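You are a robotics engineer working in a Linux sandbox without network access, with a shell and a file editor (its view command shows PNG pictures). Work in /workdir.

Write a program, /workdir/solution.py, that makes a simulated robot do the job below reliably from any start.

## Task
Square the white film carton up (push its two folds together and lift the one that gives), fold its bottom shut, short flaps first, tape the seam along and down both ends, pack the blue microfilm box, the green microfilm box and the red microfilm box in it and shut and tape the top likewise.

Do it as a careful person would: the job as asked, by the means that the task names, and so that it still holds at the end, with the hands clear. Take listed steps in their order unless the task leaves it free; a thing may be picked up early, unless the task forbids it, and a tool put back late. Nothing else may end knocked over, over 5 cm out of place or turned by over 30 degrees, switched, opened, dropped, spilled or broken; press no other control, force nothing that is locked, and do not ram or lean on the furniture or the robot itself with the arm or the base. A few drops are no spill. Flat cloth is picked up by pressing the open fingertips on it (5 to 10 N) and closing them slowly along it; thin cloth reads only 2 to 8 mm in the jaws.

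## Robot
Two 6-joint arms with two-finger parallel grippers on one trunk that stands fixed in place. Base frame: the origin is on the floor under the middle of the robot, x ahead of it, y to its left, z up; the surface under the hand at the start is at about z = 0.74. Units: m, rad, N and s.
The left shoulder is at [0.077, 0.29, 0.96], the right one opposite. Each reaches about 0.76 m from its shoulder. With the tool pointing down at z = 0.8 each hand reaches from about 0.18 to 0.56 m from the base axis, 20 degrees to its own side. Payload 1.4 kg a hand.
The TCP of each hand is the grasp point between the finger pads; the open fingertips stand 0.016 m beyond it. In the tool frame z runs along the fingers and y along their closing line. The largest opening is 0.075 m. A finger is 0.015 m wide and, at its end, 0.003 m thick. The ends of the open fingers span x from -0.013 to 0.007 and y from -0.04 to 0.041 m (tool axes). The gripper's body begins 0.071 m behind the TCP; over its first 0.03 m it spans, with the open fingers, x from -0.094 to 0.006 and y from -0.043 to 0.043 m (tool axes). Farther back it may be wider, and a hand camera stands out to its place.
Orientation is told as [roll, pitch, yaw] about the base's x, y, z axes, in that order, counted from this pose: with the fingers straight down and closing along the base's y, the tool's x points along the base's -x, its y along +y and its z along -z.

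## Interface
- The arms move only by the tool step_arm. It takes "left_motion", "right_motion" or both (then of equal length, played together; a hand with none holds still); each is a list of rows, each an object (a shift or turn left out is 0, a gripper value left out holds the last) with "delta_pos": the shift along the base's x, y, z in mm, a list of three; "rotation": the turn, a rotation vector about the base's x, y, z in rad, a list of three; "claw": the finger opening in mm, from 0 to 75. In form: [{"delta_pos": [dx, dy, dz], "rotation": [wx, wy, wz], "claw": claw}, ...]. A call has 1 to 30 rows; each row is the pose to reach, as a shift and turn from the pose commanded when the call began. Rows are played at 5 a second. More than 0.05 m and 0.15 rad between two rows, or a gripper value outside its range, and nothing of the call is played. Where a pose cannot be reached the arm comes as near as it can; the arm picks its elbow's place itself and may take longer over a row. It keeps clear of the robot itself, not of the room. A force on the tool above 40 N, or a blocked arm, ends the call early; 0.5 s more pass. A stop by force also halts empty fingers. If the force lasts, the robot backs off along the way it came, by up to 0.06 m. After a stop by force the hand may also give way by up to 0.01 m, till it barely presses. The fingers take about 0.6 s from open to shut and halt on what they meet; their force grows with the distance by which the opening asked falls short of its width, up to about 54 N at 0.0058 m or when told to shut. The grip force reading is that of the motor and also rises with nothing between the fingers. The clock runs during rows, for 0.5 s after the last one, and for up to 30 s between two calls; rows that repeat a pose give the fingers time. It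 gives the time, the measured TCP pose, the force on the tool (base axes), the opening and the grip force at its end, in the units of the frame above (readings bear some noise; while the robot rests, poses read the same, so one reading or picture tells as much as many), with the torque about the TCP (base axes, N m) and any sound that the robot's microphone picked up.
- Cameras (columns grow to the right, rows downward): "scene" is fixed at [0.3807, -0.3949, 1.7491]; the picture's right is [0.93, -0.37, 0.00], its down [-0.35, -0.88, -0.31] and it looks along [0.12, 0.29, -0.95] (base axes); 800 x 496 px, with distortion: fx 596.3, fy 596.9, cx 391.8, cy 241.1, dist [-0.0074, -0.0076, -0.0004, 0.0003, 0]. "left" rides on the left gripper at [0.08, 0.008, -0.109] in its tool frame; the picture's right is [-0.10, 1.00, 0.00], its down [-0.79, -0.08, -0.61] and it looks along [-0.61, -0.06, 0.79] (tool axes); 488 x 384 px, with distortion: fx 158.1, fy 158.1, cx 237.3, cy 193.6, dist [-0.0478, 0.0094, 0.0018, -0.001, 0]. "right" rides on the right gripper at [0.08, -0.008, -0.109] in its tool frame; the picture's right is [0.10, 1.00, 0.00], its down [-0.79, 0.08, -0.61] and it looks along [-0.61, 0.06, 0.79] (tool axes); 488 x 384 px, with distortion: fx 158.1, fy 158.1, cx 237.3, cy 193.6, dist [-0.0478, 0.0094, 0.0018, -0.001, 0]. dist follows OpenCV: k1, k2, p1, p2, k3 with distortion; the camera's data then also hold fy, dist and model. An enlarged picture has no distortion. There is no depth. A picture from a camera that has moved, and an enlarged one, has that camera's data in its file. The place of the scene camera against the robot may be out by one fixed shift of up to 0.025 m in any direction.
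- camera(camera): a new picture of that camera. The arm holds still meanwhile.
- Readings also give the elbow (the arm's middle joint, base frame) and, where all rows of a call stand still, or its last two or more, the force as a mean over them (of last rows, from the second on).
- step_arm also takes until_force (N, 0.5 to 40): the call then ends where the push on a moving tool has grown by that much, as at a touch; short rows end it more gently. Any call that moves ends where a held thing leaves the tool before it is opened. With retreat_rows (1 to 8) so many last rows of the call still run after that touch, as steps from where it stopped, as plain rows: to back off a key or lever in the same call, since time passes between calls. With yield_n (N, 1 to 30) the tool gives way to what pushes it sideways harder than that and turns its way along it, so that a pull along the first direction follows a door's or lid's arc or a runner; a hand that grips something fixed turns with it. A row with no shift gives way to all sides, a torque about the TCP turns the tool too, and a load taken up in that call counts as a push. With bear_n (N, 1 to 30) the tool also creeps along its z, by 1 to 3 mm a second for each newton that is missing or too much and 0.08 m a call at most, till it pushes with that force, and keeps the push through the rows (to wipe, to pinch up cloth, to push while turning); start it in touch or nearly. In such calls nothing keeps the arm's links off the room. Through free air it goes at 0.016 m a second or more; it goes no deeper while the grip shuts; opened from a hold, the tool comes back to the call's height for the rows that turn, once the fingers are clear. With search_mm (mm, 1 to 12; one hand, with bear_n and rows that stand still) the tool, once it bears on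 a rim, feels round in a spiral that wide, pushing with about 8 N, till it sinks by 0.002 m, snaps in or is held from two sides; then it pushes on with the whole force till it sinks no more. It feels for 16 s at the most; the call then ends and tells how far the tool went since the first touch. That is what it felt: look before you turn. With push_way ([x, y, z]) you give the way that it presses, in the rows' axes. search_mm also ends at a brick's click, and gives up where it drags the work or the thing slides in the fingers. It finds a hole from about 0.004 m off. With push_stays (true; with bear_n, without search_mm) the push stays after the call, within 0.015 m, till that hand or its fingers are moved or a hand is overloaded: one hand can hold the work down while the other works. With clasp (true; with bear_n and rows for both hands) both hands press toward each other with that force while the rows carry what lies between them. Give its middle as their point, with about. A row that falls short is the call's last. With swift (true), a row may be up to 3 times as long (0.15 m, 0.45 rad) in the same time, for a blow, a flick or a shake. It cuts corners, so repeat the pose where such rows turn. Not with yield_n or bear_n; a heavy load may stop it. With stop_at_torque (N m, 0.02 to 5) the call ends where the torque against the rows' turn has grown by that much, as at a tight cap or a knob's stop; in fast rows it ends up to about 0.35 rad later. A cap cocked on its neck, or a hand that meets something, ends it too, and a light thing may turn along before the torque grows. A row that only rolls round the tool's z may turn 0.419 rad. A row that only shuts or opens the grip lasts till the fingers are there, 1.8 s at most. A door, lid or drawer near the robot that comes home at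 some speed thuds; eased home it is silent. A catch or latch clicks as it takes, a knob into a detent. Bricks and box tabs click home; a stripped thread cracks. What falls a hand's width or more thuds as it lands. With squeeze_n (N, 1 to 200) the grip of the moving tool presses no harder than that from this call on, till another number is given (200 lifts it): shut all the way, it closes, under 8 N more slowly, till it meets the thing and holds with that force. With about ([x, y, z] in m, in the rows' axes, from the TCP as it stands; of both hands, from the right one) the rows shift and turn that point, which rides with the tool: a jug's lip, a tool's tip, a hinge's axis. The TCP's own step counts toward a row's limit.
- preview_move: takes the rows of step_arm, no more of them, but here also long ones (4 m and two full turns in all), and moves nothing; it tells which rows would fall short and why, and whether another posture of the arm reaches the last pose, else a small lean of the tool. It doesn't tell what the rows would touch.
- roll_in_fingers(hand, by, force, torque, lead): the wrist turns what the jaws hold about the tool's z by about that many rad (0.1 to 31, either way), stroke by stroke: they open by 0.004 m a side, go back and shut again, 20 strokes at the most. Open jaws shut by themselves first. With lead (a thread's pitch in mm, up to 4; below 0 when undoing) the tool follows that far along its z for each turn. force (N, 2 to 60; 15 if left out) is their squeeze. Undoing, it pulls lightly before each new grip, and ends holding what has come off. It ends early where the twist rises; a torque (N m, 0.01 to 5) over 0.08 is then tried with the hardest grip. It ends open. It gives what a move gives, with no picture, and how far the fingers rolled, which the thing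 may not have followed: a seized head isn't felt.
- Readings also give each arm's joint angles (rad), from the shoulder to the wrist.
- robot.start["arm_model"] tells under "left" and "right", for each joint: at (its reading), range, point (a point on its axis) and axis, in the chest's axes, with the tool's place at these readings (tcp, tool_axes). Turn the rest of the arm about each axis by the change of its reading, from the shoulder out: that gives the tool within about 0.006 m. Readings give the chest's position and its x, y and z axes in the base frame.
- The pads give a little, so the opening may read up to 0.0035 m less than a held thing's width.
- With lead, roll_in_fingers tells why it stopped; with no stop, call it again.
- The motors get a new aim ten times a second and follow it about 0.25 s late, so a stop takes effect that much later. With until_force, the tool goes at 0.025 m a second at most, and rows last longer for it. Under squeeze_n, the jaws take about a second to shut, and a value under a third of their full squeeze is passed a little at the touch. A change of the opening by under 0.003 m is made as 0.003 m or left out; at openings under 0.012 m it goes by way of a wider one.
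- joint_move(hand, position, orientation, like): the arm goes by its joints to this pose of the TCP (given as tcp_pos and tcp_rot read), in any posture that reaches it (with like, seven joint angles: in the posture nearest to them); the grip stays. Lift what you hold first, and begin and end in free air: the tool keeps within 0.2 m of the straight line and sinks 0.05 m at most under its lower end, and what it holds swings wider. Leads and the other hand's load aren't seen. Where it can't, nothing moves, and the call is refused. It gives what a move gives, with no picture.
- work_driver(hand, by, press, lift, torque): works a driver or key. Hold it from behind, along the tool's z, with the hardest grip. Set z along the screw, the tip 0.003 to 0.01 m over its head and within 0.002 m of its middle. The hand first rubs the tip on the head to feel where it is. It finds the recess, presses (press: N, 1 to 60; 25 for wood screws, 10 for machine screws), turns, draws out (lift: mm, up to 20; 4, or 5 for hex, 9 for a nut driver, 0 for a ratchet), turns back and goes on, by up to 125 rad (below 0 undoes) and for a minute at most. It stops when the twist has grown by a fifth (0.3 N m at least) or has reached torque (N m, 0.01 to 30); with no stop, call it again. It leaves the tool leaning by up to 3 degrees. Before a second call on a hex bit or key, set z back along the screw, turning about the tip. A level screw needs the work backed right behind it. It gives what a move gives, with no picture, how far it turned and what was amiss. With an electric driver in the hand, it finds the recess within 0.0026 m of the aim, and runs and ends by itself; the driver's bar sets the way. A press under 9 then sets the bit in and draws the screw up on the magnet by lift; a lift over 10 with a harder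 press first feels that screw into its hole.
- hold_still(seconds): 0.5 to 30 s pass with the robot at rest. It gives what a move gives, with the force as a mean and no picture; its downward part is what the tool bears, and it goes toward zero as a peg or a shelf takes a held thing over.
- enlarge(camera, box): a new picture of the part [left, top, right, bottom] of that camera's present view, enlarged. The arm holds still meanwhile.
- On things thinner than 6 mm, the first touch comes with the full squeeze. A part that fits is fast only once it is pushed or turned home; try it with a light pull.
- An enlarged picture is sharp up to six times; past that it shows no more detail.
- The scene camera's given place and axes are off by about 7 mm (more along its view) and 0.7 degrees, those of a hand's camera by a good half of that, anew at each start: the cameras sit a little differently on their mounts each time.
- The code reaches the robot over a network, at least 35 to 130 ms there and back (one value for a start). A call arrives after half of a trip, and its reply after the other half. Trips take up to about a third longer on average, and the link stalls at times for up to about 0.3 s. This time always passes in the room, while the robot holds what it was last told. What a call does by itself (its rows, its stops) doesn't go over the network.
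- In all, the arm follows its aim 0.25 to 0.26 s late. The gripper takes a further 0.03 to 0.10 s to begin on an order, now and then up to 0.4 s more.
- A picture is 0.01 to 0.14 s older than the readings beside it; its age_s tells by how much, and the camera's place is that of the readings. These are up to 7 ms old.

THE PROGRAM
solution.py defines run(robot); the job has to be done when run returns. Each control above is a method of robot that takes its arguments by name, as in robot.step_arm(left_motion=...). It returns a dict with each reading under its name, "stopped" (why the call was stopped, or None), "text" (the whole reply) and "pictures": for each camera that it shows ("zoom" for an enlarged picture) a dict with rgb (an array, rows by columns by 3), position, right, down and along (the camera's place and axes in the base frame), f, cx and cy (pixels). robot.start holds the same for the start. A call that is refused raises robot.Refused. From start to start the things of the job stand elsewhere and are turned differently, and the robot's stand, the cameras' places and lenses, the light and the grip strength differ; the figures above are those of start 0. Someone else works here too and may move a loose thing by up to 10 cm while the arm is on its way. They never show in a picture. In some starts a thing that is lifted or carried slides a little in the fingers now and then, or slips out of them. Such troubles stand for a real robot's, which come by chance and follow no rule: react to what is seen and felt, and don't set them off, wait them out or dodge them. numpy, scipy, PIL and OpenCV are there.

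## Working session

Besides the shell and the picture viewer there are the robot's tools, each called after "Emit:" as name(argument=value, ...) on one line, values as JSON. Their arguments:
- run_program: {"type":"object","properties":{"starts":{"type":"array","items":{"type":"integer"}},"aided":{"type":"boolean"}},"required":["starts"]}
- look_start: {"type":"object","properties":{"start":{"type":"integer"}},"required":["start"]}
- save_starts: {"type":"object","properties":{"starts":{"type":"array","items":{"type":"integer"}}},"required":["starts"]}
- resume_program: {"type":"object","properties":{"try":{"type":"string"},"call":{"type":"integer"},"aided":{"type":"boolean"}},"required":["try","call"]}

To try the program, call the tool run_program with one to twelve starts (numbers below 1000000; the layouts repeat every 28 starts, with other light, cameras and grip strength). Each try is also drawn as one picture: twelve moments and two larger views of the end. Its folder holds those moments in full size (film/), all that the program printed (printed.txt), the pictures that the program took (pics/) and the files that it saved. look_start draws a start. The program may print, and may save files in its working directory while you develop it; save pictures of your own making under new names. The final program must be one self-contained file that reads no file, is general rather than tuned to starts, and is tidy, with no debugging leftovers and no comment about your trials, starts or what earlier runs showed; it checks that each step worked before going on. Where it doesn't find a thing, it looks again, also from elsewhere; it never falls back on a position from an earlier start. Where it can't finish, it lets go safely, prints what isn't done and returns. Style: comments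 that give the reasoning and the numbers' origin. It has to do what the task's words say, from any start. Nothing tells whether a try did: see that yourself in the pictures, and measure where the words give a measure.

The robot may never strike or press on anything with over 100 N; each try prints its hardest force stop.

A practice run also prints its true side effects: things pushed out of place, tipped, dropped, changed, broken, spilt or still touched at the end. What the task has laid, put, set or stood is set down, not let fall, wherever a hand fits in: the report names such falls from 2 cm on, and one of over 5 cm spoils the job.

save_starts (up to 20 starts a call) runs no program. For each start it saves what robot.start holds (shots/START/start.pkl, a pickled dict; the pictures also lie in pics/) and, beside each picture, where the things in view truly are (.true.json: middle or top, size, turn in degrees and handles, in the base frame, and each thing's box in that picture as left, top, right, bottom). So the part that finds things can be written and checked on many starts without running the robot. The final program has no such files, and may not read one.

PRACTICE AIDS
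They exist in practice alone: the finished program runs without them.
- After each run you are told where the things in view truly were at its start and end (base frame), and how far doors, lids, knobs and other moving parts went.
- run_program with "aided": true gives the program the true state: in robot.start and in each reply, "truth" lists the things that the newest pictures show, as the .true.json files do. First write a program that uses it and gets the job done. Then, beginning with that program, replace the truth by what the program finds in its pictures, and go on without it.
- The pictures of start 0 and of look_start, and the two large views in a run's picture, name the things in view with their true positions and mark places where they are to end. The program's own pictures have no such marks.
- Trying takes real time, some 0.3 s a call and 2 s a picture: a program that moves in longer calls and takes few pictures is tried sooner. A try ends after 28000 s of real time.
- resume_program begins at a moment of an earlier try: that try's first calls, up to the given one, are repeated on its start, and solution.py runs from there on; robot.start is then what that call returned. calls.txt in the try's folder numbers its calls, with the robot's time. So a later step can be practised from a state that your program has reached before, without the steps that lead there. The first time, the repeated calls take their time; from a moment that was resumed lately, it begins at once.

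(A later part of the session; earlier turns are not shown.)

```bash
cd /workdir; cat p/35_view.py p/40_eyes.py
```

```text
# ---------------------------------------------------------------- pictures

CORNERS = np.array([(x, y, z) for x in (-1, 1) for y in (-1, 1) for z in (-1, 1)], float)


def block(T, half):
    return app(T, CORNERS * half)


def drum(middle, radius, half):
    return np.array([middle + radius * rot(EZ, a)[:, 0] + z * EZ
                     for a in np.arange(20) * np.pi / 10 for z in (-half, half)])


def placed(parts):
    return lambda T: [app(T, part) for part in parts]


def grown(mask, pixels):
    """A mask made larger by so many pixels, or smaller if below zero."""
    disc = cv2.getStructuringElement(cv2.MORPH_ELLIPSE, (2 * abs(pixels) + 1,) * 2)
    return (cv2.dilate if pixels > 0 else cv2.erode)(mask.astype(np.uint8), disc) > 0


def patches(mask, least):
    """The pixels of each connected patch of at least that many, the largest first."""
    _, labels, stats, _ = cv2.connectedComponentsWithStats(mask.astype(np.uint8))
    area = stats[1:, cv2.CC_STAT_AREA]
    return [np.argwhere(labels == i + 1)[:, ::-1] for i in np.argsort(-area) if area[i] >= least]


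class View:
    """A picture freed of its distortion and sorted into colours.

    Colours are told by two log ratios, blue to red and green to both, which shade does not change. They
    are counted from the table's, which takes out the camera's cast. On that scale card and labels lie at
    (-0.45, 0), the boxes at (0.6, 0), (-0.2, 0.5) and (-1.6, -0.5), and tape at (-1.65, 0.1); the limits
    below lie about halfway between."""

    def __init__(self, picture, fix, bare):
        """bare(view) gives pixels that should mostly show the bare table."""
        self.K = np.array([[picture["f"], 0, picture["cx"]], [0, picture.get("fy", picture["f"]), picture["cy"]],
                           [0, 0, 1]])
        self.T = fix @ pose(picture["position"], axes(picture["along"], picture["right"]))
        rgb = cv2.undistort(picture["rgb"], self.K, np.array(picture.get("dist", np.zeros(5)), float))
        rgb = cv2.GaussianBlur(rgb.astype(np.float32), (0, 0), 0.7)
        self.light = rgb.max(2)
        self.shape = self.light.shape
        self.x, self.y, _ = self.on_level(np.dstack(np.indices(self.shape)[::-1]), TABLE).transpose(2, 0, 1)
        red, green, blue = np.log(rgb + 6).transpose(2, 0, 1)
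        values = np.dstack([blue - red, green - (red + blue) / 2, self.light])
        sample = values[bare(self) & (self.light > 50)]
        if len(sample) < 300:
            raise Failed("the table is not in view")
        sample = sample[np.abs(sample[:, 0] - np.percentile(sample[:, 0], 75)) < 0.2]      # the bluer part
        u, v, light = (values - np.median(sample, 0) * [1, 1, 0]).transpose(2, 0, 1)
        light /= np.median(sample[:, 2])
        lit, plain = light > 0.22, np.abs(v) < 0.14
        self.blueness = u
        self.colour = {"table": lit & plain & (u > -0.23) & (u < 0.3),
                       "white": (light > 0.42) & plain & (u < -0.23) & (u > -0.9),
                       "blue": lit & plain & (u > 0.36),
                       "green": lit & (v > 0.24) & (u > -0.8),
                       "red": lit & (v < -0.22) & (u < -0.7),
                       "orange": lit & (v > -0.2) & (u < -1.0)}
        # The floor is as pale as card and the furniture as brown as tape, so only the table's outline counts.
        near = (self.x > 0.1) & (self.x < 1.2) & (np.abs(self.y) < 1.1)
        found = patches(grown(self.colour["table"] & near, -2), 100)
        if not found:
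            raise Failed("the table is not in view")
        self.outline = cv2.convexHull(np.vstack([p for p in found if len(p) > len(found[0]) / 30]))[:, 0]
        self.open = self.fill(self.outline)

    def fill(self, pixels):
        return cv2.fillConvexPoly(np.zeros(self.shape, np.uint8), cv2.convexHull(pixels), 1) > 0

    def px(self, points):
        c = (np.asarray(points, float) - self.T[:3, 3]) @ self.T[:3, :3]
        return c[..., :2] / np.maximum(c[..., 2:], 0.01) * self.K[[0, 1], [0, 1]] + self.K[:2, 2]

    def on_level(self, pixels, z):
        """Where the rays through these pixels come down to the height z."""
        flat = (np.asarray(pixels, float) - self.K[:2, 2]) / self.K[[0, 1], [0, 1]]
        rays = flat @ self.T[:3, :2].T + self.T[:3, 2]
        return self.T[:3, 3] + rays * (z - self.T[2, 3]) / np.minimum(rays[..., 2:], -1e-3)

    def cover(self, parts):
        """The pixels that these convex parts fill."""
        mask = np.zeros(self.shape, np.uint8)
        for part in parts:
            corners = np.rint(16 * np.clip(self.px(part), -2000, 2000)).astype(np.int32)
            cv2.fillConvexPoly(mask, cv2.convexHull(corners), 1, shift=4)
        return mask.view(bool)

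    def cover_balls(self, balls, extra):
        mask = np.zeros(self.shape, np.uint8)
        depth = (balls[:, :3] - self.T[:3, 3]) @ self.T[:3, 2]
        for (u, v), radius, d in zip(self.px(balls[:, :3]), balls[:, 3], depth):
            if d > 0.05:
                cv2.circle(mask, (int(u), int(v)), int((radius + extra) * self.K[0, 0] / d), 1, -1)
        return mask.view(bool)

    def votes(self, wanted, hidden=False, doubtful=False):
        """+1 where a pixel speaks for a thing of the wanted colours, -1 where the table shows, else 0."""
        plus = np.any([self.colour[name] for name in wanted], axis=0) & self.open & np.logical_not(doubtful)
        return (plus.astype(np.float32) - self.colour["table"]) * np.logical_not(hidden)

    def total(self, votes, parts):
        corners = [np.clip(self.px(part), -2000, 2000) for part in parts]
        every = np.vstack(corners)
        low = np.maximum(every.min(0), 0).astype(int)
        high = np.maximum(every.max(0) + 2, 0).astype(int)
        votes = votes[low[1]:high[1], low[0]:high[0]]
        if not votes.size:
            return 0.0
        mask = np.zeros(votes.shape, np.uint8)
        for c in corners:
            cv2.fillConvexPoly(mask, cv2.convexHull(np.rint(16 * (c - low)).astype(np.int32)), 1, shift=4)
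        return cv2.mean(votes, mask)[0] * cv2.countNonZero(mask)

    def area(self, part):
        return cv2.contourArea(cv2.convexHull(self.px(part).astype(np.float32))) + 1

    def match(self, votes, parts):
        """Shares of the parts' outline where the picture bears it out, and where it speaks against it."""
        inside = self.cover(parts)
        width = max(2, int(math.sqrt(inside.sum()) / 30))
        rim, ring = grown(inside, -width) & ~grown(inside, -2 * width), grown(inside, 2 * width) & ~grown(inside, width)
        if rim.sum() < 20 or ring.sum() < 20:
            return 0.0, 1.0
        return (min((votes[rim] > 0).mean(), (votes[ring] < 0).mean()),
                (votes[rim] < 0).mean() + (votes[ring] > 0).mean())


def climb(score, start, steps, rounds=5):
    """The best score near start and where it is, in steps that are halved from round to round. Each step
    from start costs a few pixels' worth, so that what the picture can't tell stays as it was."""
    start, steps = np.array(start, float), np.array(steps, float)
    best, value = start, score(start)
    moves = [s * e for e in np.diag(steps) for s in (-1, 1)]
    moves += [a + b for a in moves[:2] for b in moves[2:4]]
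    for halving in range(rounds):
        better = True
        while better:
            better = False
            for move in moves:
                trial = best + move / 2 ** halving
                result = score(trial) - 3 * np.linalg.norm((trial - start) / steps)
                if result > value:
                    best, value, better = trial, result, True
    return value, best


def xy_yaw(T):
    return np.array([T[0, 3], T[1, 3], yaw_of(T)])


def fit_pose(view, terms, guesses, rounds=5):
    """The pose on a level, starting from each of the guesses, at which the parts of all terms (pairs of
    votes and a function giving the parts for a pose) gather the most votes."""
    z = guesses[0][2, 3]

    def score(p):
        T = flat_pose(*p, z)
        return sum(view.total(votes, parts(T)) for votes, parts in terms)

    rough = max((climb(score, xy_yaw(T), (0.016, 0.016, 0.16), 2) for T in guesses), key=lambda r: r[0])[1]
    return flat_pose(*climb(score, rough, (0.008, 0.008, 0.08), rounds)[1], z)


def find_tips(view, empty, T):
    """The pixel at which the shut fingertips of a tool, read to be at T, truly show; None if unsure.
    Fingers are what is no longer blue over the table, or far darker than any shadow over card."""
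    wedge = app(T, [(x, s * half, z) for z, slant, half in ((0.016, -0.0035, 0.002), (0, -0.019, 0.004))
                    for x in (slant, 0.007) for s in (-1, 1)])
    tip = view.px(app(T, TIP))
    along = unit(tip - view.px(T[:3, 3]))
    mm = view.K[0, 0] / np.linalg.norm(app(T, TIP) - view.T[:3, 3]) / 1000

    def end(pixels):
        reach = pixels @ along
        middle = pixels[reach > reach.max() - 5 * mm].mean(0)
        return middle + along * (reach.max() - middle @ along)

    blue, card = grown(empty.colour["table"], -1), empty.colour["white"] & empty.open
    fingers = blue & (view.blueness < empty.blueness - 0.12) | card & (view.light < 0.62 * empty.light)
    # The camera may be out by 25 + 7 mm, and by 0.7 degrees at a metre.
    near = cv2.circle(np.zeros(view.shape, np.uint8), tip.astype(int), int(75 * mm), 1, -1) > 0
    found = patches(grown(grown(fingers & near, 1), -1), 150 * mm * mm)
    if not found:
        return None
    point = end(found[0])
    ahead = cv2.circle(np.zeros(view.shape, np.uint8), point.astype(int), int(8 * mm), 1, -1) > 0
    if (near & (blue | card))[ahead].mean() < 0.9:
        return None
    return tip + point - end(np.argwhere(view.cover([wedge]))[:, ::-1]) + 0.5 * along


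def camera_fix(view, points, pixels):
    """The shift and turn of a camera that best explains these sightings. The spreads are the maker's for
    the camera (15 mm, 0.7 degrees) and 3 mm for where the fingertips truly are."""
    eye = view.T[:3, 3]

    def fix(p):
        R = cv2.Rodrigues(p[3:])[0]
        return pose(eye + p[:3] - R @ eye, R)

    def misfit(p):
        scale = np.linalg.norm(points - eye, axis=1, keepdims=True) / view.K[0, 0]
        errors = (view.px(app(inv(fix(p)), points)) - pixels) * scale
        return np.r_[errors.ravel() / 0.003, p[:3] / 0.015, p[3:] / rad(0.5)]

    return fix(least_squares(misfit, np.zeros(6), x_scale=0.01, loss="soft_l1", f_scale=2.0).x)


# ---------------------------------------------------------------- finding things

LABEL = block(pose(EZ * BOX[2]), (0.042, 0.0135, 0))
GUN_PARTS = [drum(ROLL, ROLL_R, 0.024), block(*HANDLE)]
LEAFLET = {"sheet": (pose([-0.02, 0, 0.1325], rot(EY, rad(30))), (0.002, 0.21, 0.153)),
           "foot": (pose([0, 0, 0.001]), (0.0965, 0.21, 0.001))}
WORK_AREA = np.array([(x, y, TABLE + 0.03) for x in np.linspace(0.25, 0.65, 5) for y in np.linspace(-0.5, 0.35, 8)])
LEAFLET_PARTS = [block(*plate) for plate in LEAFLET.values()]


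def carton_parts(carton):
    return [block(*plate) for plate in carton.plates().values()]


def turned(x, y, z, count, period):
    return [flat_pose(x, y, period * k / count, z) for k in range(count)]


def spot_box(view, colour, level=TABLE):
    """The pose of the upright box of this colour, or None. It has a white label on its top and on each
    large face. Glare can take the colour out of the top, so the labels count most."""
    def labels(T):
        facing = np.sign(np.dot(view.T[:3, 3] - T[:3, 3], T[:3, 1]))
        return [app(T, LABEL), block(T @ pose([0, facing * BOX[1], 0.008]), (0.041, 0, 0.026))]

    own, white = view.colour[colour], view.colour["white"]
    _, numbers, stats, _ = cv2.connectedComponentsWithStats(white.astype(np.uint8), connectivity=4)
    best, found = 0.25, None
    for patch in patches(grown(grown(own, 4), -4), 40)[:3]:
        spots = [view.on_level(patch.mean(0), level + height)[:2] for height in (BOX[2], 2 * BOX[2])]
        if not (0.1 < spots[0][0] < 0.9 and -0.3 < spots[0][1] < 0.8):      # farther right lies the red gun
            continue
        # A label is white amid the colour, or a small patch of white beside it; carton and floor are large.
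        guesses = [T for spot in spots for T in turned(*spot, level + BOX[2], 6, np.pi)]
        hull, size = view.fill(patch), view.area(block(guesses[0], BOX))
        label = white & (hull | (stats[numbers, cv2.CC_STAT_AREA] < size) & grown(hull, int(size ** 0.5 / 2)))
        body = (1.5 * own - 0.5 * view.colour["table"] - 0.3 * white).astype(np.float32)
        T = fit_pose(view, [(body, placed([block(np.eye(4), BOX)])),
                            (np.where(label, 1.5, -1.0).astype(np.float32) - body, labels)], guesses, 4)
        top, whole = view.cover([app(T, LABEL)]), view.cover([block(T, BOX)])
        if top.sum() > 50 and grown(whole, 3)[patch[:, 1], patch[:, 0]].mean() > 0.7:
            quality = white[top].mean() - white[grown(top, 3) & ~grown(top, 1)].mean()
            quality *= min(1.0, own[whole].mean() / 0.15)
            if quality > best:
                best, found = quality, T
    return found


def spot_gun(view):
    """The pose of the tape gun lying on its side, by its orange roll and red handle, or None."""
    votes = view.votes(["orange", "red"])
    best, found = 0.3, None
    for patch in patches(grown((votes > 0) & view.colour["orange"], 2), 300)[:3]:
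        hub = view.on_level(cv2.convexHull(patch)[:, 0], TABLE + 0.04).mean(0)
        guesses = [T @ pose(-ROLL) for T in turned(*hub[:2], TABLE + GUN_HALF[2], 16, 2 * np.pi)]
        T = fit_pose(view, [(votes, placed(GUN_PARTS[:1])), (2 * votes, placed(GUN_PARTS[1:]))], guesses, 4)
        quality = min(view.total(votes, [part]) / view.area(part) for part in (app(T, p) for p in GUN_PARTS))
        if quality > best:
            best, found = quality, T
    return found


def spot(view, name, near=None):
    """The pose of a loose thing, or None. A box is the same turned round, so it is told as near to `near`."""
    if name == "gun":
        return spot_gun(view)
    T = spot_box(view, name)
    if T is not None and near is not None and np.dot(T[:3, 0], near[:3, 0]) < 0:
        return T @ flat_pose(0, 0, np.pi)
    return T


def sight_gaps(eye, points, balls):
    """By how much the line of sight from each point to the eye passes the nearest ball."""
    way = (eye - points) / np.linalg.norm(eye - points, axis=1, keepdims=True)
    d = balls[None, :, :3] - points[:, None]
    along = np.maximum((d * way[:, None]).sum(2, keepdims=True), 0)
    return (np.linalg.norm(d - along * way[:, None], axis=2) - balls[:, 3]).min(1)


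class Eyes(Hands):
    """Where the things are, and the looking that keeps this up to date."""

    def __init__(self, robot):
        super().__init__(robot)
        self.eye = np.array(robot.start["pictures"]["scene"]["position"])
        self.fix = np.eye(4)               # from the scene camera's given pose to its true one
        self.front = self.left_edge = 0.38     # till measured: what the table covers in any case
        self.carton = self.leaflet = None
        self.loose = {}                    # poses of the gun and of the boxes, by colour, while on the table

    def things(self):
        """Everything known to be on the table, as boxes."""
        things = {"%s %d" % (name, i): (T @ at, half) for name, T in self.loose.items()
                  for i, (at, half) in enumerate(KINDS[name].blocks)}
        if self.leaflet is not None:
            things.update({"leaflet " + name: (self.leaflet @ T, half) for name, (T, half) in LEAFLET.items()})
        if self.carton is not None:
            things.update({"carton " + name: plate for name, plate in self.carton.plates().items()})
        return things

    def obstacles(self):
        fixed = {"table": (pose([0.7, 0, TABLE - 0.05]), (0.54, 1, 0.05)),
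                 "stand": (pose([0, 0, TABLE - 0.05]), (0.2, 0.7, 0.05)),
                 "trunk": (pose([-0.1, 0, 1.0]), (0.1, 0.1, 0.8))}
        if self.carton is None:            # nothing is located yet: keep above the boxes' height and near
            fixed["unknown"] = (pose([0.7, 0, TABLE]), (0.54, 1, 2 * BOX[2] + 0.005))
            fixed["beyond"] = (pose([0.85, 0, TABLE]), (0.25, 1, 0.3))
        return {**fixed, **self.things()}

    def arm_balls(self):
        return np.vstack([self.arm[h].balls(self.joints(h), self.shape(h)) for h in HANDS])

    def view(self, camera="scene"):
        picture = self.robot.camera(camera=camera)["pictures"][camera]
        return View(picture, self.fix if camera == "scene" else np.eye(4), self.bare)

    def bare(self, view):
        on_table = (view.x > self.front + 0.02) & (view.x < 0.85) & (view.y < self.left_edge - 0.02) & (view.y > -0.7)
        return on_table & ~view.cover([block(*box) for box in self.things().values()])

    def carton_votes(self, view):
        """Votes for card, leaving out the arms and the other things. The arms' white covers are wider than
        the balls that stand for them, so white near an arm doesn't count."""
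        others = view.cover([block(*box) for name, box in self.things().items() if not name.startswith("carton")])
        arms = self.arm_balls()
        return view.votes(["white", "orange"], grown(others, 3) | view.cover_balls(arms, 0.008), grown(others, 12)
                          | view.cover_balls(arms[arms[:, 3] >= 0.04], 0.04) | view.cover_balls(arms, 0.018))

    def step_aside(self, points=WORK_AREA, hands=HANDS):
        """Swing each of these arms to where it hides the fewest of the points from the scene camera."""
        for hand in hands:
            def hiding(q):
                return (sight_gaps(self.eye, points, self.arm[hand].balls(q, self.shape(hand))) < 0.025).mean()

            places = [pose(self.arm[hand].point[0] * [1, 1, 0], rot(EZ, SIDE[hand] * rad(heading)))
                      @ pose([0.22, 0, 1.02], DOWN) for heading in (45, 70, 100)]
            shares = [hiding(self.arm[hand].ik(T)) for T in places]
            if hiding(self.joints(hand)) > min(shares) + 0.05:
                self.travel(hand, places[int(np.argmin(shares))])

    def calibrate(self):
        """Correct the scene camera's pose by showing it the fingertips over the places of the work."""
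        self.step_aside()
        empty = self.view()
        plain = cv2.blur((empty.colour["table"] | empty.colour["white"] & empty.open).astype(np.float32), (51, 51))
        body = gripper_balls(0.0)
        points, pixels = [], []
        for hand, across in (("left", (0.28, 0.12, -0.04)), ("right", (-0.06, -0.2, -0.34))):
            for y in across:
                # Of the places about there, take one with a plain background, and turn the tips into view.
                places = np.array([(x, y + dy, 0.88) for x in (0.44, 0.4, 0.36) for dy in (0, -0.04, 0.04)])
                u, v = np.clip(empty.px(places), 0, np.array(empty.shape[::-1]) - 1).astype(int).T
                place = places[np.argmax(np.minimum(plain[v, u], 0.97))]
                poses = [tip_pose(place, axes(rot(EZ, rad(heading)) @ rot(EY, rad(45)) @ EX, EZ) @ rot(EZ, rad(roll)))
                         for heading in range(-90, 91, 30) for roll in (0, -90, 90)]
                poses = [T for T in poses if self.clearance(hand, [T], body, self.room(), 0.1) > 0.015]
                if not poses:
                    continue
                self.travel(hand, max(poses, key=lambda T: sight_gaps(self.eye, place[None], self.arm[hand].balls(
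                    self.arm[hand].ik(T), body[body[:, 2] < -0.05]))[0]), 0.0)
                self.wait(0.5)
                pixel = find_tips(self.view(), empty, self.at(hand))
                if pixel is not None:
                    points.append(app(self.at(hand), TIP))
                    pixels.append(pixel)
            self.step_aside(hands=[hand])
        if len(points) < 2:
            raise Failed("the scene camera does not show the fingertips")
        self.fix = camera_fix(empty, np.array(points), np.array(pixels))

    def read_table(self, view):
        """The table's edges, the flat carton and the leaflet: the near and the far one of two pale patches."""
        outline = view.on_level(view.outline, TABLE)
        self.front, self.left_edge = min(outline[:, 0].min(), 0.38), max(outline[:, 1].max(), 0.38)
        votes = self.carton_votes(view)
        pale = [view.on_level(patch, TABLE)[:, :2] for patch in patches(grown(grown(votes > 0, 2), -7), 2500)]
        pale.sort(key=lambda patch: patch[:, 0].mean())
        if not pale:
            raise Failed("the carton is not in view")
        if len(pale) > 1:
            far = np.vstack(pale[1:])
            guesses = [flat_pose(far[:, 0].min() + 0.1, np.median(far[:, 1]) + dy, 0, TABLE) for dy in (-0.08, 0, 0.08)]
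            near = view.cover([np.c_[pale[0], np.full(len(pale[0]), TABLE)]])
            self.leaflet = fit_pose(view, [(votes * ~grown(near, 10), placed(LEAFLET_PARTS))], guesses)
        # Flat, the carton reaches from its lower long wall to the right, so its middle lies WIDE to that side.
        middle, (width, height), angle = cv2.minAreaRect(pale[0].astype(np.float32))
        yaw = wrap(rad(angle + 90 * (width > height)), np.pi)
        self.carton = Carton(flat_pose(*middle, yaw, TABLE) @ pose(EY * WIDE), square=FLAT)

    def fit_carton(self, view, shapes, wide=False):
        """Of these cartons, the one that fits the picture best when shifted and turned on the table."""
        votes = self.carton_votes(view)
        fitted = []
        for carton in shapes:
            parts = carton_parts(replace(carton, place=np.eye(4)))
            guesses = [carton.place @ flat_pose(0, 0, turn) for turn in ((0, -0.3, 0.3) if wide else (0,))]
            fitted.append(replace(carton, place=fit_pose(view, [(votes, placed(parts))], guesses)))
        best = max(fitted, key=lambda carton: view.total(votes, carton_parts(carton)))
        return best, view.match(votes, carton_parts(best))

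    def find_carton(self, *shapes, hands=HANDS):
        """Take a clear look at the carton, which has its known shape or one of those given."""
        shapes = shapes or [self.carton]
        for points in (np.vstack(carton_parts(shapes[0])), WORK_AREA):
            self.step_aside(points, hands)
            view = self.view()
            carton, (borne_out, gainsaid) = self.fit_carton(view, shapes, True)
            log("    carton", xy_yaw(carton.place), carton.square, carton.standing, round(borne_out, 2), round(gainsaid, 2))  #D
            if borne_out > 0.3 and gainsaid < 0.25:
                self.carton = carton
                return view
        raise Failed("the carton is not seen as it should be")

    def check_carton(self):
        """With the hands about to touch it, make sure that nobody has moved the carton meanwhile."""
        view = self.view()
        votes, fitted = self.carton_votes(view), self.fit_carton(view, [self.carton])[0]
        gain = view.total(votes, carton_parts(fitted)) - view.total(votes, carton_parts(self.carton))
        shift, turn = apart(fitted.place, self.carton.place)
        log("    check", round(shift, 3), round(turn, 3), round(gain))  #D
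        if (shift > 0.012 or turn > rad(4)) and gain > 200:      # pixels; a tenth of the outline, 6 px wide
            raise Failed("the carton has moved")

    def find(self, name):
        """Look for a loose thing: a box with the scene camera first, then from above with a hand's. The
        gun lies where the scene picture ends."""
        hand = KINDS[name].hand
        self.loose.pop(name, None)
        for place in KINDS[name].lookouts:
            if place is None:
                self.step_aside()
            else:
                R = rot(EZ, SIDE[hand] * rad(20)) @ rot(EY, -rad(15)) @ axes(-EZ, -SIDE[hand] * EY)
                self.travel(hand, pose(place, R), JAWS_OPEN)
            T = spot(self.view(hand if place else "scene"), name)
            if T is not None:
                self.loose[name] = T
                return
        raise Failed("the %s is not to be seen" % KINDS[name].title)

    def check_boxes(self, view):
        """Follow boxes that have been moved: those where the table now shows in their place."""
        for colour in COLOURS:
            if colour in self.loose:
                inside = grown(view.cover([block(self.loose[colour], BOX)]), -3)
                if (view.colour["table"] & inside).sum() > 0.3 * inside.sum():
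                    self.find(colour)
```

```bash
cd /workdir; cat p/50_carry.py; cat d/base.py d/run.py d/spy.py d/tp.py; cat mk.py lg.sh tr.py ov.py dev.py ed.py dry.py
```

```text
# ---------------------------------------------------------------- taking and setting down

HOVER = 0.065                              # from here the hand's camera shows the whole thing between the fingers
# Grips in the order of preference. Far things are only reached with a leaning or tilted hand.
GUN_GRIPS = [gun_grip(-1, x, lean) for lean in (0, 15, 30, 45) for x in (-0.07, -0.1)]
TAPING_GRIP = gun_grip(1, -0.05)           # near the roll, so that the roller's lever on the wrist is short
# For packing, the hand is straight and set toward the camera's side, which must pass outside the near flap.
PACKING_GRIPS = [box_grip(flip, 0.018 * flip) for flip in (1, -1)]
BOX_GRIPS = [box_grip(flip, x, lean, tilt, 0.02) for tilt in (0, 10, -10, 20, -20, 30, -30, 40, -40)
             for lean in (0, 20, -20, 40, -40, 60, -60) for x in (0, -0.022, 0.022) for flip in (1, -1)]


class Carrier(Eyes):
    """Takes loose things and sets them down."""

    def __init__(self, robot):
        super().__init__(robot)
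        self.held = {}                     # hand: name, grip and where the thing was taken from

    def fits(self, name, T, grip, room, least=0.012):
        """Whether the open hand can come down to this grip on the thing at T, and lift it."""
        poses = [T @ grip, backed(T @ grip, HOVER), raised(T @ grip, 0.03)]
        return self.clearance(KINDS[name].hand, poses, gripper_balls(JAWS_OPEN), room, 0.08) > least

    def take(self, name, choose):
        """Grip a thing as choose(pose) says and lift it a little. The hand's camera has the last word on
        where it is, as it may have been moved while the arm was on its way."""
        kind = KINDS[name]
        hand = kind.hand
        for _ in range(6):
            if name not in self.loose:
                self.find(name)
            before = self.loose[name]
            grip = choose(before)
            self.travel(hand, backed(before @ grip, HOVER), JAWS_OPEN, margin=0.02)
            seen = spot(self.view(hand), name, before)
            log("    take", name, xy_yaw(before), seen is not None and xy_yaw(seen))  #D
            if seen is None:
                del self.loose[name]
                continue
            self.loose[name] = seen
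            shift, turn = apart(before, seen)
            if shift > 0.035 or turn > rad(20):
                continue
            T = self.loose[name] = between(before, seen, 0.9 if name == "gun" else 0.6)
            self.move(hand, [backed(T @ grip, HOVER - 0.015), T @ grip], step=0.012, turn=0.06, rest=1)
            self.jaws(hand, 0.0, squeeze_n=kind.squeeze)
            self.wait(0.5)
            log("    width", self.width(hand))  #D
            if not -0.006 < self.width(hand) - kind.width < 0.016:
                self.jaws(hand, JAWS_OPEN)
                self.move(hand, backed(T @ grip, HOVER), step=0.02)
                continue
            self.held[hand] = name, grip, self.loose.pop(name)
            self.carry(hand, grip, kind.balls, kind.weight, kind.middle)
            self.move(hand, self.pushing(hand, raised(T @ grip, 0.03)), step=0.01, rest=2)
            self.check_grip(hand)
            return
        raise Failed("the %s could not be gripped" % kind.title)

    def check_grip(self, hand):
        kind = KINDS[self.held[hand][0]]
        if self.width(hand) < kind.width - 0.008:
            raise Failed("the %s has slipped out of the fingers" % kind.title)

    def set_down(self, hand, T):
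        """Stand what the hand holds at T. It aims 3 mm low, so that the thing rests before the jaws open."""
        name, grip, _ = self.held[hand]
        self.travel(hand, raised(T @ grip, 0.03), margin=0.02, step=0.03)
        self.check_grip(hand)
        self.move(hand, self.pushing(hand, raised(T @ grip, -0.003)), step=0.008, rest=2)
        self.release(hand)
        self.move(hand, T @ grip, JAWS_OPEN, rest=3)
        self.loose[name] = T
        self.move(hand, backed(T @ grip, HOVER), step=0.02)

    def release(self, hand):
        del self.held[hand]
        self.carry(hand)

    def shift(self, name, grips, places, then=lambda: None):
        """Move a thing to the first of these places to which one of the grips can bring it."""
        chosen = []

        def choose(T):
            room = self.room([name])
            chosen[:] = self.plan_shift(name, T, grips, places, room) or self.plan_shift(name, T, grips, places, room, 0.003)
            if not chosen:
                raise Failed("no grip reaches the " + KINDS[name].title)
            return chosen[0]

        self.take(name, choose)
        then()
        self.set_down(KINDS[name].hand, chosen[1])

    def plan_shift(self, name, T, grips, places, room, least=0.012):
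        for grip in grips:
            if self.fits(name, T, grip, room, least):
                for place in places:
                    if self.fits(name, place, grip, room, least):
                        return grip, place
        return ()

    def free_at(self, name, T, room, gap):
        balls = KINDS[name].balls
        return room.gaps(np.c_[app(T, balls[:, :3]), balls[:, 3]]).min() > gap
def resume(robot):
    rec = pickle.loads(zlib.decompress(base64.b64decode(RESUME[min(RESUME, key=lambda t: abs(t - robot.start['time_s']))])))
    robot.start = {**rec['start'], **robot.start, 'pictures': rec['start']['pictures']}
    robot = Spy(robot); b = Job(robot); robot.job = b; restore(b, rec['snapshot']); return b
def state(b, tag, cams=('scene',)):
    for c in cams: b.robot.camera(camera=c)
    T = b.robot.truth
    log(tag, 'L', app(b.at('left'), TIP), 'R', app(b.at('right'), TIP), b.reply['left_ft_force'], b.reply['right_ft_force'],
        *['%s%s' % (n.split()[1][0], T[n]['centre']) + ('=%.0f' % T[n]['now']) for n in ('carton left wall', 'carton right wall') if n in T], 'tilt', T['carton']['tilt'], T['carton']['yaw'])
def truth_line(robot):
    T = robot.truth; o = ''
    if 'carton' in T:
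        t = T['carton']; o += 'C %s yaw %s tilt %s' % (t['centre'], t['yaw'], t['tilt'])
        o += ''.join(' %s=%.0f' % (n.split()[1][:2] + n.split()[2][0], t['now']) for n, t in sorted(T.items()) if 'now' in t and abs(t['now']) > 2.5 and n not in ('carton back wall', 'carton right wall'))
    for n, t in T.items():
        if 'box' in n or 'gun' in n: o += ' | %s %s %.0f%s' % (n[0] if 'box' in n else 'G', t['centre'], t['yaw'], ' TILT %s' % t['tilt'] if t['tilt'] else '')
    return o
def run(robot):
    first = 0
    resumed = robot.start['time_s'] > 1
    if resumed:
        rec = pickle.loads(zlib.decompress(base64.b64decode(RESUME[min(RESUME, key=lambda t: abs(t - robot.start['time_s']))]))); first = rec['step']
        robot.start = {**rec['start'], **robot.start, 'pictures': rec['start']['pictures']}
    robot = Spy(robot); job = Job(robot); robot.job = job
    start = {k: v for k, v in robot.start.items() if k not in ('pictures', 'text', 'truth')}
    start['pictures'] = {'scene': {'position': robot.start['pictures']['scene']['position']}}
    if resumed: restore(job, rec['snapshot'])
    f = open('steps.pkl', 'wb')
    for k, (name, step) in enumerate(job.steps()):
        if k < first or k > OPT.get('until', 99): continue
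        pickle.dump(dict(step=k, name=name, t=robot.t, snapshot=job.snapshot(), start=start), f); f.flush()
        robot.tag = name; log('== %d %s t=%.0f cpu=%.0f' % (k, name, robot.t, _time.process_time()))
        try:
            ok = job.attempt(name, step) if OPT.get('retry') else (step(), True)[1]
        except Exception:
            log(traceback.format_exc()); ok = False; builtins.print('FAIL', k, name, traceback.format_exc().splitlines()[-1])
        log('   ', truth_line(robot))
        if not ok:
            for c in ('scene', 'left', 'right'): robot.camera(camera=c)
            break
    else:
        k = OPT.get('until', 98) + 1
        pickle.dump(dict(step=k, name='next', t=robot.t, snapshot=job.snapshot(), start=start), f); f.flush()
        builtins.print('ok t=%.0f' % robot.t)


# ================================================================ development harness (not part of the final file)
import builtins, pickle, base64, zlib, traceback, time as _time
np.set_printoptions(precision=3, suppress=True, linewidth=220)
_log = open('log.txt', 'w')
def log(*a): builtins.print(*a, file=_log, flush=True)
class Spy:
    def __init__(s, robot):
        s.r = robot; s.Refused = robot.Refused; s.start = robot.start; s.truth = {}; s.tag = ''; s.f = open('calls.pkl', 'wb'); s.job = None; s.t = robot.start['time_s']
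        s.note('start', {}, robot.start)
    def note(s, name, kw, r):
        s.t = r.get('time_s', s.t)
        for t in r.get('truth', []): s.truth[t['name'].replace('white film ', '')] = t
        q = {k: v for k, v in r.items() if k not in ('pictures', 'text')}
        q['pictures'] = {c: {k: v for k, v in p.items() if k != 'rgb'} for c, p in r.get('pictures', {}).items()}
        b = s.job.snapshot() if s.job is not None and name in ('camera', 'enlarge') else None
        pickle.dump(dict(name=name, kw={k: v for k, v in kw.items() if 'motion' not in k}, reply=q, tag=s.tag, belief=b), s.f); s.f.flush()
        for l in r.get('text', '').split('\n'):
            if 'reach' in l or 'short' in l: log('      %.1f' % s.t, l[:400])
            if 'heard' in l: log('      %.1f' % s.t, l[:100])
        if r.get('stopped'): log('      %.1f STOP' % s.t, r['stopped'][:150])
    def dev_gun(s, G, top):
        t = s.truth.get('red tape gun')
        if t: log('    gun true-believed', app(inv(top), t['centre']) - app(inv(top), G[:3, 3]), t)
    def __getattr__(s, name):
        def f(**kw):
            r = getattr(s.r, name)(**kw); s.note(name, kw, r); return r
        return f
def snapshot(job):
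    def plain(v): return ('Carton', vars(v).copy()) if isinstance(v, Carton) else v
    return pickle.dumps({k: plain(v) for k, v in vars(job).items() if k not in ('robot', 'arm', 'reply') and not k.startswith('_')})
def restore(job, blob):
    for k, v in pickle.loads(blob).items(): setattr(job, k, Carton(**v[1]) if isinstance(v, tuple) and len(v) == 2 and isinstance(v[0], str) and v[0] == 'Carton' else v)
Hands.snapshot = snapshot
def run(robot):
    b = resume(robot); robot = b.robot
    b.take("gun", lambda T: TAPING_GRIP)
    _, grip, park = b.held["right"]; top = b.carton.top(); roller = app(inv(grip), ROLLER)
    def aim(y, z, lean, along=0.0, down=0.0):
        return b.pushing("right", top @ moved(gun_at(y, z, lean), X * EX) @ grip, top[:3, :3] @ [0, along, -down], roller)
    def lead(*p, look=True):
        b.move("right", aim(*p), step=0.005, turn=0.05, rest=1)
        s = [l for l in b.reply['text'].split('\n') if 'heard' in l]; F = b.reply['right_ft_force']
        if look: robot.camera(camera='scene'); look > 1 and robot.camera(camera='left')
        T = robot.truth; g = T['red tape gun']
        log(np.array(p), 'roller', (1e3 * app(inv(top) @ b.at('right'), roller)).round(), F, s, 'true-read', (1e3 * (g['centre'] - (b.at('right') @ inv(grip))[:3, 3])).round(), g['tilt'], T['carton']['centre'], T['carton']['yaw'],
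            [T[n]['now'] for n in ('carton front bottom flap', 'carton back bottom flap')])
    wall, lid = LONG + CARD + ROLLER_R, CARD + ROLLER_R
    b.travel("right", top @ gun_at(-wall - 0.045, -0.055, -25) @ grip, margin=0.02, step=0.03)
    X = 0.005; lead(-wall - 0.01, -0.055, -25)
    for z in (-0.055, -0.005): lead(-wall, z, -25, 5.5)
    F = OPT.get('F', 7)
    lead(-wall, 0.008, -20, 3); X = 0.014; lead(-wall + 0.003, lid + 0.008, -10, 1); lead(-0.112, lid + 0.012, 10)
    lead(-0.112, lid + 0.004, 15); lead(-0.112, lid, 15, 0, F); lead(-0.07, lid, 15, 0, F)
    b.move("left", [top @ holder(90), top @ holder(90, 0.04)], step=0.01); b.withdraw("left", 0.0)
    y = -0.07
    for dx in (0.008, 0.013, 0.018, -0.011, -0.016, -0.021):
        log('--- dx', dx)
        for X in (0.014 + dx, 0.014):
            b.move('right', [aim(y, lid + 0.012, 15)], step=0.008, rest=1); b.move('right', [aim(y, lid + 0.002, 15), aim(y, lid, 15, 0, F)], step=0.005)
            lead(y + 0.024, lid, 15, 0, F); ok = 'rip' in b.reply['text']
            b.move('right', [aim(y + 0.024, lid + 0.002, 15), aim(y + 0.024, lid + 0.012, 15)], step=0.008)
            if ok: break
        y += 0.024
    X = 0.012
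    b.move('right', [aim(y, lid + 0.012, 15)], step=0.008, rest=1); b.move('right', [aim(y, lid + 0.002, 15), aim(y, lid, 15, 0, F)], step=0.005)
    for p in ((0.09, lid, 20), (0.1, lid, 30), (0.108, lid, 45), (0.112, lid, 60), (0.112, lid, 75), (0.113, lid, 88)): lead(*p, 0, F)
    log(b.at('right'), b.joints('right'))
    b.travel("left", top @ steadier(0.03), margin=0.018)
    robot.camera(camera='left')
# usage: mk.py [final] [files...]   dev build unless 'final'; RES="run step" resumes
import sys,glob,os,pickle,base64,zlib,py_compile
a=sys.argv[1:]; os.chdir('/workdir')
src=''.join(open(f).read() for f in sorted(glob.glob('p/*.py')))
if a[:1]==['final']:
    src=''.join(l for l in src.splitlines(True) if not l.rstrip().endswith('#D'))
else:
    src+=open('d/spy.py').read()
    res={}
    for item in filter(None,os.environ.get('RES','').split(';')):
        r,k=item.split(); d=glob.glob('runs/%s*'%r)[0]
        f=open(d+'/steps.pkl','rb'); S=[]
        try:
            while 1: S.append(pickle.load(f))
        except EOFError: pass
        s=[s for s in S if s['step']==int(k)][0]
        calls=[l.split() for l in open(d+'/calls.txt')]
        n,t=max((int(c[0]),float(c[1])) for c in calls if c[0].isdigit() and float(c[1])<=s['t']+0.051 and c[3] in('step_arm','hold_still'))
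        print('resume',os.path.basename(d),'call',n,s['name'],s['t'],t); res[t]=base64.b64encode(zlib.compress(pickle.dumps(s)))
    src+='\nRESUME = %r\nOPT = %s\n'%(res,os.environ.get('OPT','{}'))
    src+=''.join(open(f).read() for f in a or ['d/run.py'])
open('solution.py','w').write(src); py_compile.compile('solution.py',doraise=True)
# usage: lg.sh [run-prefix] [from-pattern]
if [ -z "$1" ]; then p=$(ls -d /workdir/runs/* | tail -1 | cut -d_ -f1); else p=/workdir/runs/$1; fi
for d in $p*; do echo "##### $(basename $d)"; if [ -n "$2" ]; then sed -n "/$2/,\$p" $d/log.txt; else cat $d/log.txt; fi | grep -v '^  File\|^    [a-z]*\.[a-z_]*(\|\^\^\|~~\|Traceback\|^    raise\|^    ok = \|^$' | cut -c1-260; done
# tr.py run tag : calls of a step with tip positions and carton truth
exec(open('dev.py').read())
for c in calls(rundir(sys.argv[1])):
    if sys.argv[2] in c['tag']:
        r=c['reply']; T={t['name'].replace('white film ',''):t for t in r['truth']}
        o='%.1f %s'%(r['time_s'],c['name'][:4])
        if c['name']!='camera': o+=' L%s R%s F %s %s'%(*[app(tool(r,h),TIP) for h in HANDS],r['left_ft_force'],r['right_ft_force'])
        else: o+=' '+' '.join('%s %s y%.0f t%.0f'%(n[7:] or 'C',t['centre'],t['yaw'],t['tilt']) for n,t in T.items() if n in('carton','carton left wall','carton right wall') and 'yaw' in t)+''.join(' %s=%.0f'%(n.split()[1][:2]+n.split()[2][0],t['now']) for n,t in T.items() if 'now' in t and abs(t['now'])>2.5)
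        print(o)
# ov.py run tag [cols] [w] [idx...] : the pictures of a step; env O=1 draws the believed carton
exec(open('dev.py').read())
a=sys.argv[1:]; P=pics(a[0],a[1]); idx=[int(x) for x in a[4:]] or range(len(P))
print([(i,os.path.basename(c['file'])[:-4]) for i,c in enumerate(P)])
ims=[overlay(P[i]) if os.environ.get('O') else loadpic(P[i]['file'])['rgb'] for i in idx]
if os.environ.get('B'):
    l,t,r,b=map(int,os.environ['B'].split(',')); ims=[im[t:b,l:r] if im.shape[1]==800 else im for im in ims]
mont(ims,'a.jpg',int(a[2]) if a[2:] else 2,int(a[3]) if a[3:] else 700,[os.path.basename(P[i]['file'])[:-4] for i in idx])
import json,pickle,glob,os,sys,time,itertools
from PIL import Image
for f in sorted(glob.glob('/workdir/p/*.py')): exec(compile(open(f).read(),f,'exec'))
if os.path.exists('/workdir/v/a.jpg'): os.remove('/workdir/v/a.jpg')
np.set_printoptions(precision=3, suppress=True, linewidth=220)
def loadpic(path):
    path=path.replace('.png','')
    p=json.load(open(path+'.json')); p['rgb']=np.array(Image.open(path+'.png').convert('RGB')); return p
def start(s): return pickle.load(open(f'/workdir/shots/{s}/start.pkl','rb'))
def last(n=0): return sorted(glob.glob('/workdir/runs/*'),key=os.path.getmtime)[-1-n]
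def mont(ims,out,cols=3,w=None,labels=None):
    ims=[np.array(Image.open(i).convert('RGB')) if isinstance(i,str) else i for i in ims]
    w=w or ims[0].shape[1]
    ims=[cv2.resize(i,(w,int(i.shape[0]*w/i.shape[1])),interpolation=cv2.INTER_AREA if w<i.shape[1] else cv2.INTER_CUBIC) for i in ims]
    h=max(i.shape[0] for i in ims); R=(len(ims)+cols-1)//cols
    W=np.zeros((R*h,cols*w,3),np.uint8)
    for k,i in enumerate(ims):
        if i.ndim==2: i=np.dstack([i]*3)
        i=i.copy()
        if labels: cv2.putText(i,str(labels[k]),(3,14),0,0.5,(255,255,0),1)
        W[k//cols*h:k//cols*h+i.shape[0],k%cols*w:k%cols*w+w]=i
    Image.fromarray(W).save('/workdir/v/'+out,quality=90)
S6=start(6); A={h:Arm(S6,h) for h in HANDS}
def calls(d):
    """all logged calls of a run folder, pictures lazily attached as ['file']"""
    f=open(d+'/calls.pkl','rb'); L=[]
    try:
        while 1: L.append(pickle.load(f))
    except Exception: pass
    F=sorted([p for p in glob.glob(d+'/pics/*.png') if int(os.path.basename(p).split('_')[0])],key=lambda p:int(os.path.basename(p).split('_')[0]))
    C=[c for c in L if c['name'] in ('camera','enlarge')]
    for c,p in zip(C[::-1],F[::-1]): c['file']=p
    T={}; R={}
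    for c in L:
        R={**R,**c['reply']}; c['reply']={**R,'truth':c['reply'].get('truth',[])}
        T=dict(T); T.update({t['name'].replace('white film ',''):t for t in c['reply'].get('truth',[])}); c['truth']=T
    return L
def tool(r,h): return pose(r[h+'_tcp_pos'],Rotation.from_euler('xyz',r[h+'_tcp_rot']).as_matrix()@DOWN)
def undist(p): return cv2.undistort(p['rgb'],np.array([[p['f'],0,p['cx']],[0,p.get('fy',p['f']),p['cy']],[0,0,1]]),np.array(p.get('dist',np.zeros(5)),float))
def draw(im,v,parts,col=(255,255,0),k=1):
    for q in parts: cv2.polylines(im,[cv2.convexHull(np.int32(16*((np.clip(v.px(q),-2000,2000)+0.5)*k-0.5)))],True,col,1,cv2.LINE_AA,4)
    return im
PAL={'table':(60,110,160),'white':(255,255,255),'blue':(0,0,255),'green':(0,255,0),'red':(255,0,0),'orange':(255,160,0)}
def classes(v):
    im=np.zeros(v.shape+(3,),np.uint8)
    for n,c in PAL.items(): im[v.colour[n]]=c
    im[~v.open]//=2
    return im
def log(*a): print(*a)
def job_at(c,s=6):
    class R: pass
    r=R(); r.start=start(s); b=Job(r); b.reply=c['reply']
    for k,v in pickle.loads(c['belief']).items(): setattr(b,k,Carton(**v[1]) if isinstance(v,tuple) and len(v)==2 and isinstance(v[0],str) and v[0]=='Carton' else v)
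    return b
def rundir(r): return sorted(glob.glob('/workdir/runs/%s*'%r))[0]
def pics(r,tag=''): return [c for c in calls(rundir(r)) if 'file' in c and tag in c['tag']]
def overlay(c):
    b=job_at(c); p=loadpic(c['file']); v=View(p,b.fix if 'scene' in c['file'] else np.eye(4),b.bare); im=undist(p)
    if b.carton is not None: draw(im,v,carton_parts(b.carton),(255,0,0))
    return im
def sub(f,a,b):
    import glob
    f=glob.glob('/workdir/p/%s*'%f)[0] if len(f)==2 else f
    s=open(f).read(); assert a in s,(f,a); open(f,'w').write(s.replace(a,b))
def between(f,a,b,new):
    import glob
    f=glob.glob('/workdir/p/%s*'%f)[0] if len(f)==2 else f
    s=open(f).read(); i=s.index(a); j=s.index(b,i) if b else len(s); open(f,'w').write(s[:i]+new+s[j:])
# kinematic dry run with perfect perception: reach, clearance and planning for given layouts
exec(open('dev.py').read())
VERB=os.environ.get('V')
def log(*a):
    if VERB: print(*a)
class Refused(Exception): pass
class Fake:
    Refused=Refused
    def __init__(s,st):
        s.start=st; s.r={k:v for k,v in st.items() if k not in('pictures',)}; s.r.update(stopped=None,text=''); s.cmd={h:tool(st,h) for h in HANDS}; s.t=0; s.reset()
    def reset(s): s.m={h:(99,None) for h in HANDS}; s.g={}; s.aa=9
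    def dev_gun(s,*a): pass
    def camera(s,**k): pass
    def hold_still(s,seconds): s.t+=seconds; return s.r
    def step_arm(s,**k):
        j=s.job; room=j.room(); M={h:k[h+'_motion'] for h in HANDS if h+'_motion' in k}; base=dict(s.cmd); s.r=dict(s.r)
        for i in range(len(next(iter(M.values())))):
            s.t+=0.2
            for h,rows in M.items():
                w=rows[i]; T=pose(base[h][:3,3]+np.array(w['delta_pos'])/1e3,cv2.Rodrigues(np.array(w['rotation']))[0]@base[h][:3,:3])
                d,a=apart(T,s.cmd[h]); assert d<0.05 and a<0.15,(d,a)
                s.cmd[h]=T; q=A[h].ik(T,-0.5)
                if q is None: raise Failed('unreachable %s %s'%(h,T[:3,3]))
                mm=np.minimum(q-A[h].lo,A[h].hi-q); s.m[h]=min(s.m[h],(round(np.degrees(mm.min())),int(mm.argmin())+1))
                if 'claw' in w: s.r[h+'_width']=max(w['claw']/1e3,getattr(j,'_w',0) if 'squeeze_n' in k else 0)
                s.r[h+'_tcp_pos']=T[:3,3]; s.r[h+'_tcp_rot']=Rotation.from_matrix(T[:3,:3]@DOWN).as_euler('xyz'); s.r[h+'_joint angles']=np.insert(q,2,0)
                B=A[h].balls(q,gripper_balls(s.r[h+'_width'])); n=len(gripper_balls(0))
                keep=np.r_[gripper_balls(0)[:,2]<-0.06,np.ones(len(B)-n,bool)]
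                for nme,g in zip(room.names,room.gaps(B[keep])): key=h[0]+':'+nme.split()[0]; s.g[key]=min(s.g.get(key,9),g)
            Bs=[A[h].balls(np.array(s.r[h+'_joint angles'])[JOINTS],gripper_balls(0.02)) for h in HANDS]; s.aa=min(s.aa,ball_gap(*Bs))
        s.t+=0.5; return s.r
class Dry(Job):
    def view(s,camera='scene'): return s
    def calibrate(s): pass
    def find_carton(s,*shapes,hands=HANDS):
        if shapes: s.carton=shapes[0]
        s.step_aside(np.vstack(carton_parts(s.carton)),hands)
    def check_carton(s): pass
    def check_boxes(s,v): pass
    def survey(s): s.step_aside()
    def take(s,name,choose): s._w=KINDS[name].width; Job.take(s,name,choose); s._w=0
    def catch_up(s,e): pass
    def pushing(s,hand,T,*a):
        P=Job.pushing(s,hand,T,*a); s.__dict__.setdefault('_c',[]).append((P,T)); s._c=s._c[-60:]; return P
    def at(s,hand):
        X=Job.at(s,hand)
        for P,T in s.__dict__.get('_c',[])[::-1]:
            if np.allclose(P,X,atol=1e-6): return T
        return X
    def check_tape(s): pass
    def measure_gun(s,*a): return 0.0
def spot(view,name,near=None): return near
LAY=pickle.load(open('layouts.pkl','rb'))
def dry(n,first=0,last=99,quiet=False):
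    L=LAY[n]; r=Fake(start(n)); j=Dry(r); r.job=j; j.front,j.left_edge=float(os.environ.get('E',L['front'])),L['left']; j.leaflet=L['leaflet']; j.carton=Carton(L['carton'],square=FLAT); j.loose=dict(L['loose'])
    for k,(name,step) in enumerate(j.steps()):
        if k>last: break
        r.reset(); t=time.time(); err=''
        try: step()
        except Failed as e: err='FAILED '+str(e)
        g={k:round(v*1e3) for k,v in r.g.items() if v<0.012}
        if k>=first and (not quiet or err or g or min(m[0] for m in r.m.values())<3): print(n,k,name[:22],'t=%.0f cpu=%.1f'%(r.t,time.time()-t),*[r.m[h] for h in HANDS],'arms %.0f'%(r.aa*1e3),g,err)
        if err: return j
    return j
if __name__=='__main__':
    for n in sys.argv[1].split(',') if sys.argv[1]!='all' else sorted(LAY): dry(int(n),*map(int,sys.argv[2:]))
```

```bash
cd /workdir; ls runs | tail -20
```

```text
053_start3
054_start0
054_start3
055_start3
056_start3
057_start3
058_start3
059_start3
060_start3
061_start3
062_start3
063_start3
064_start3
065_start3
066_start0
067_start0
068_start0
069_start0
070_start0
071_start0
```

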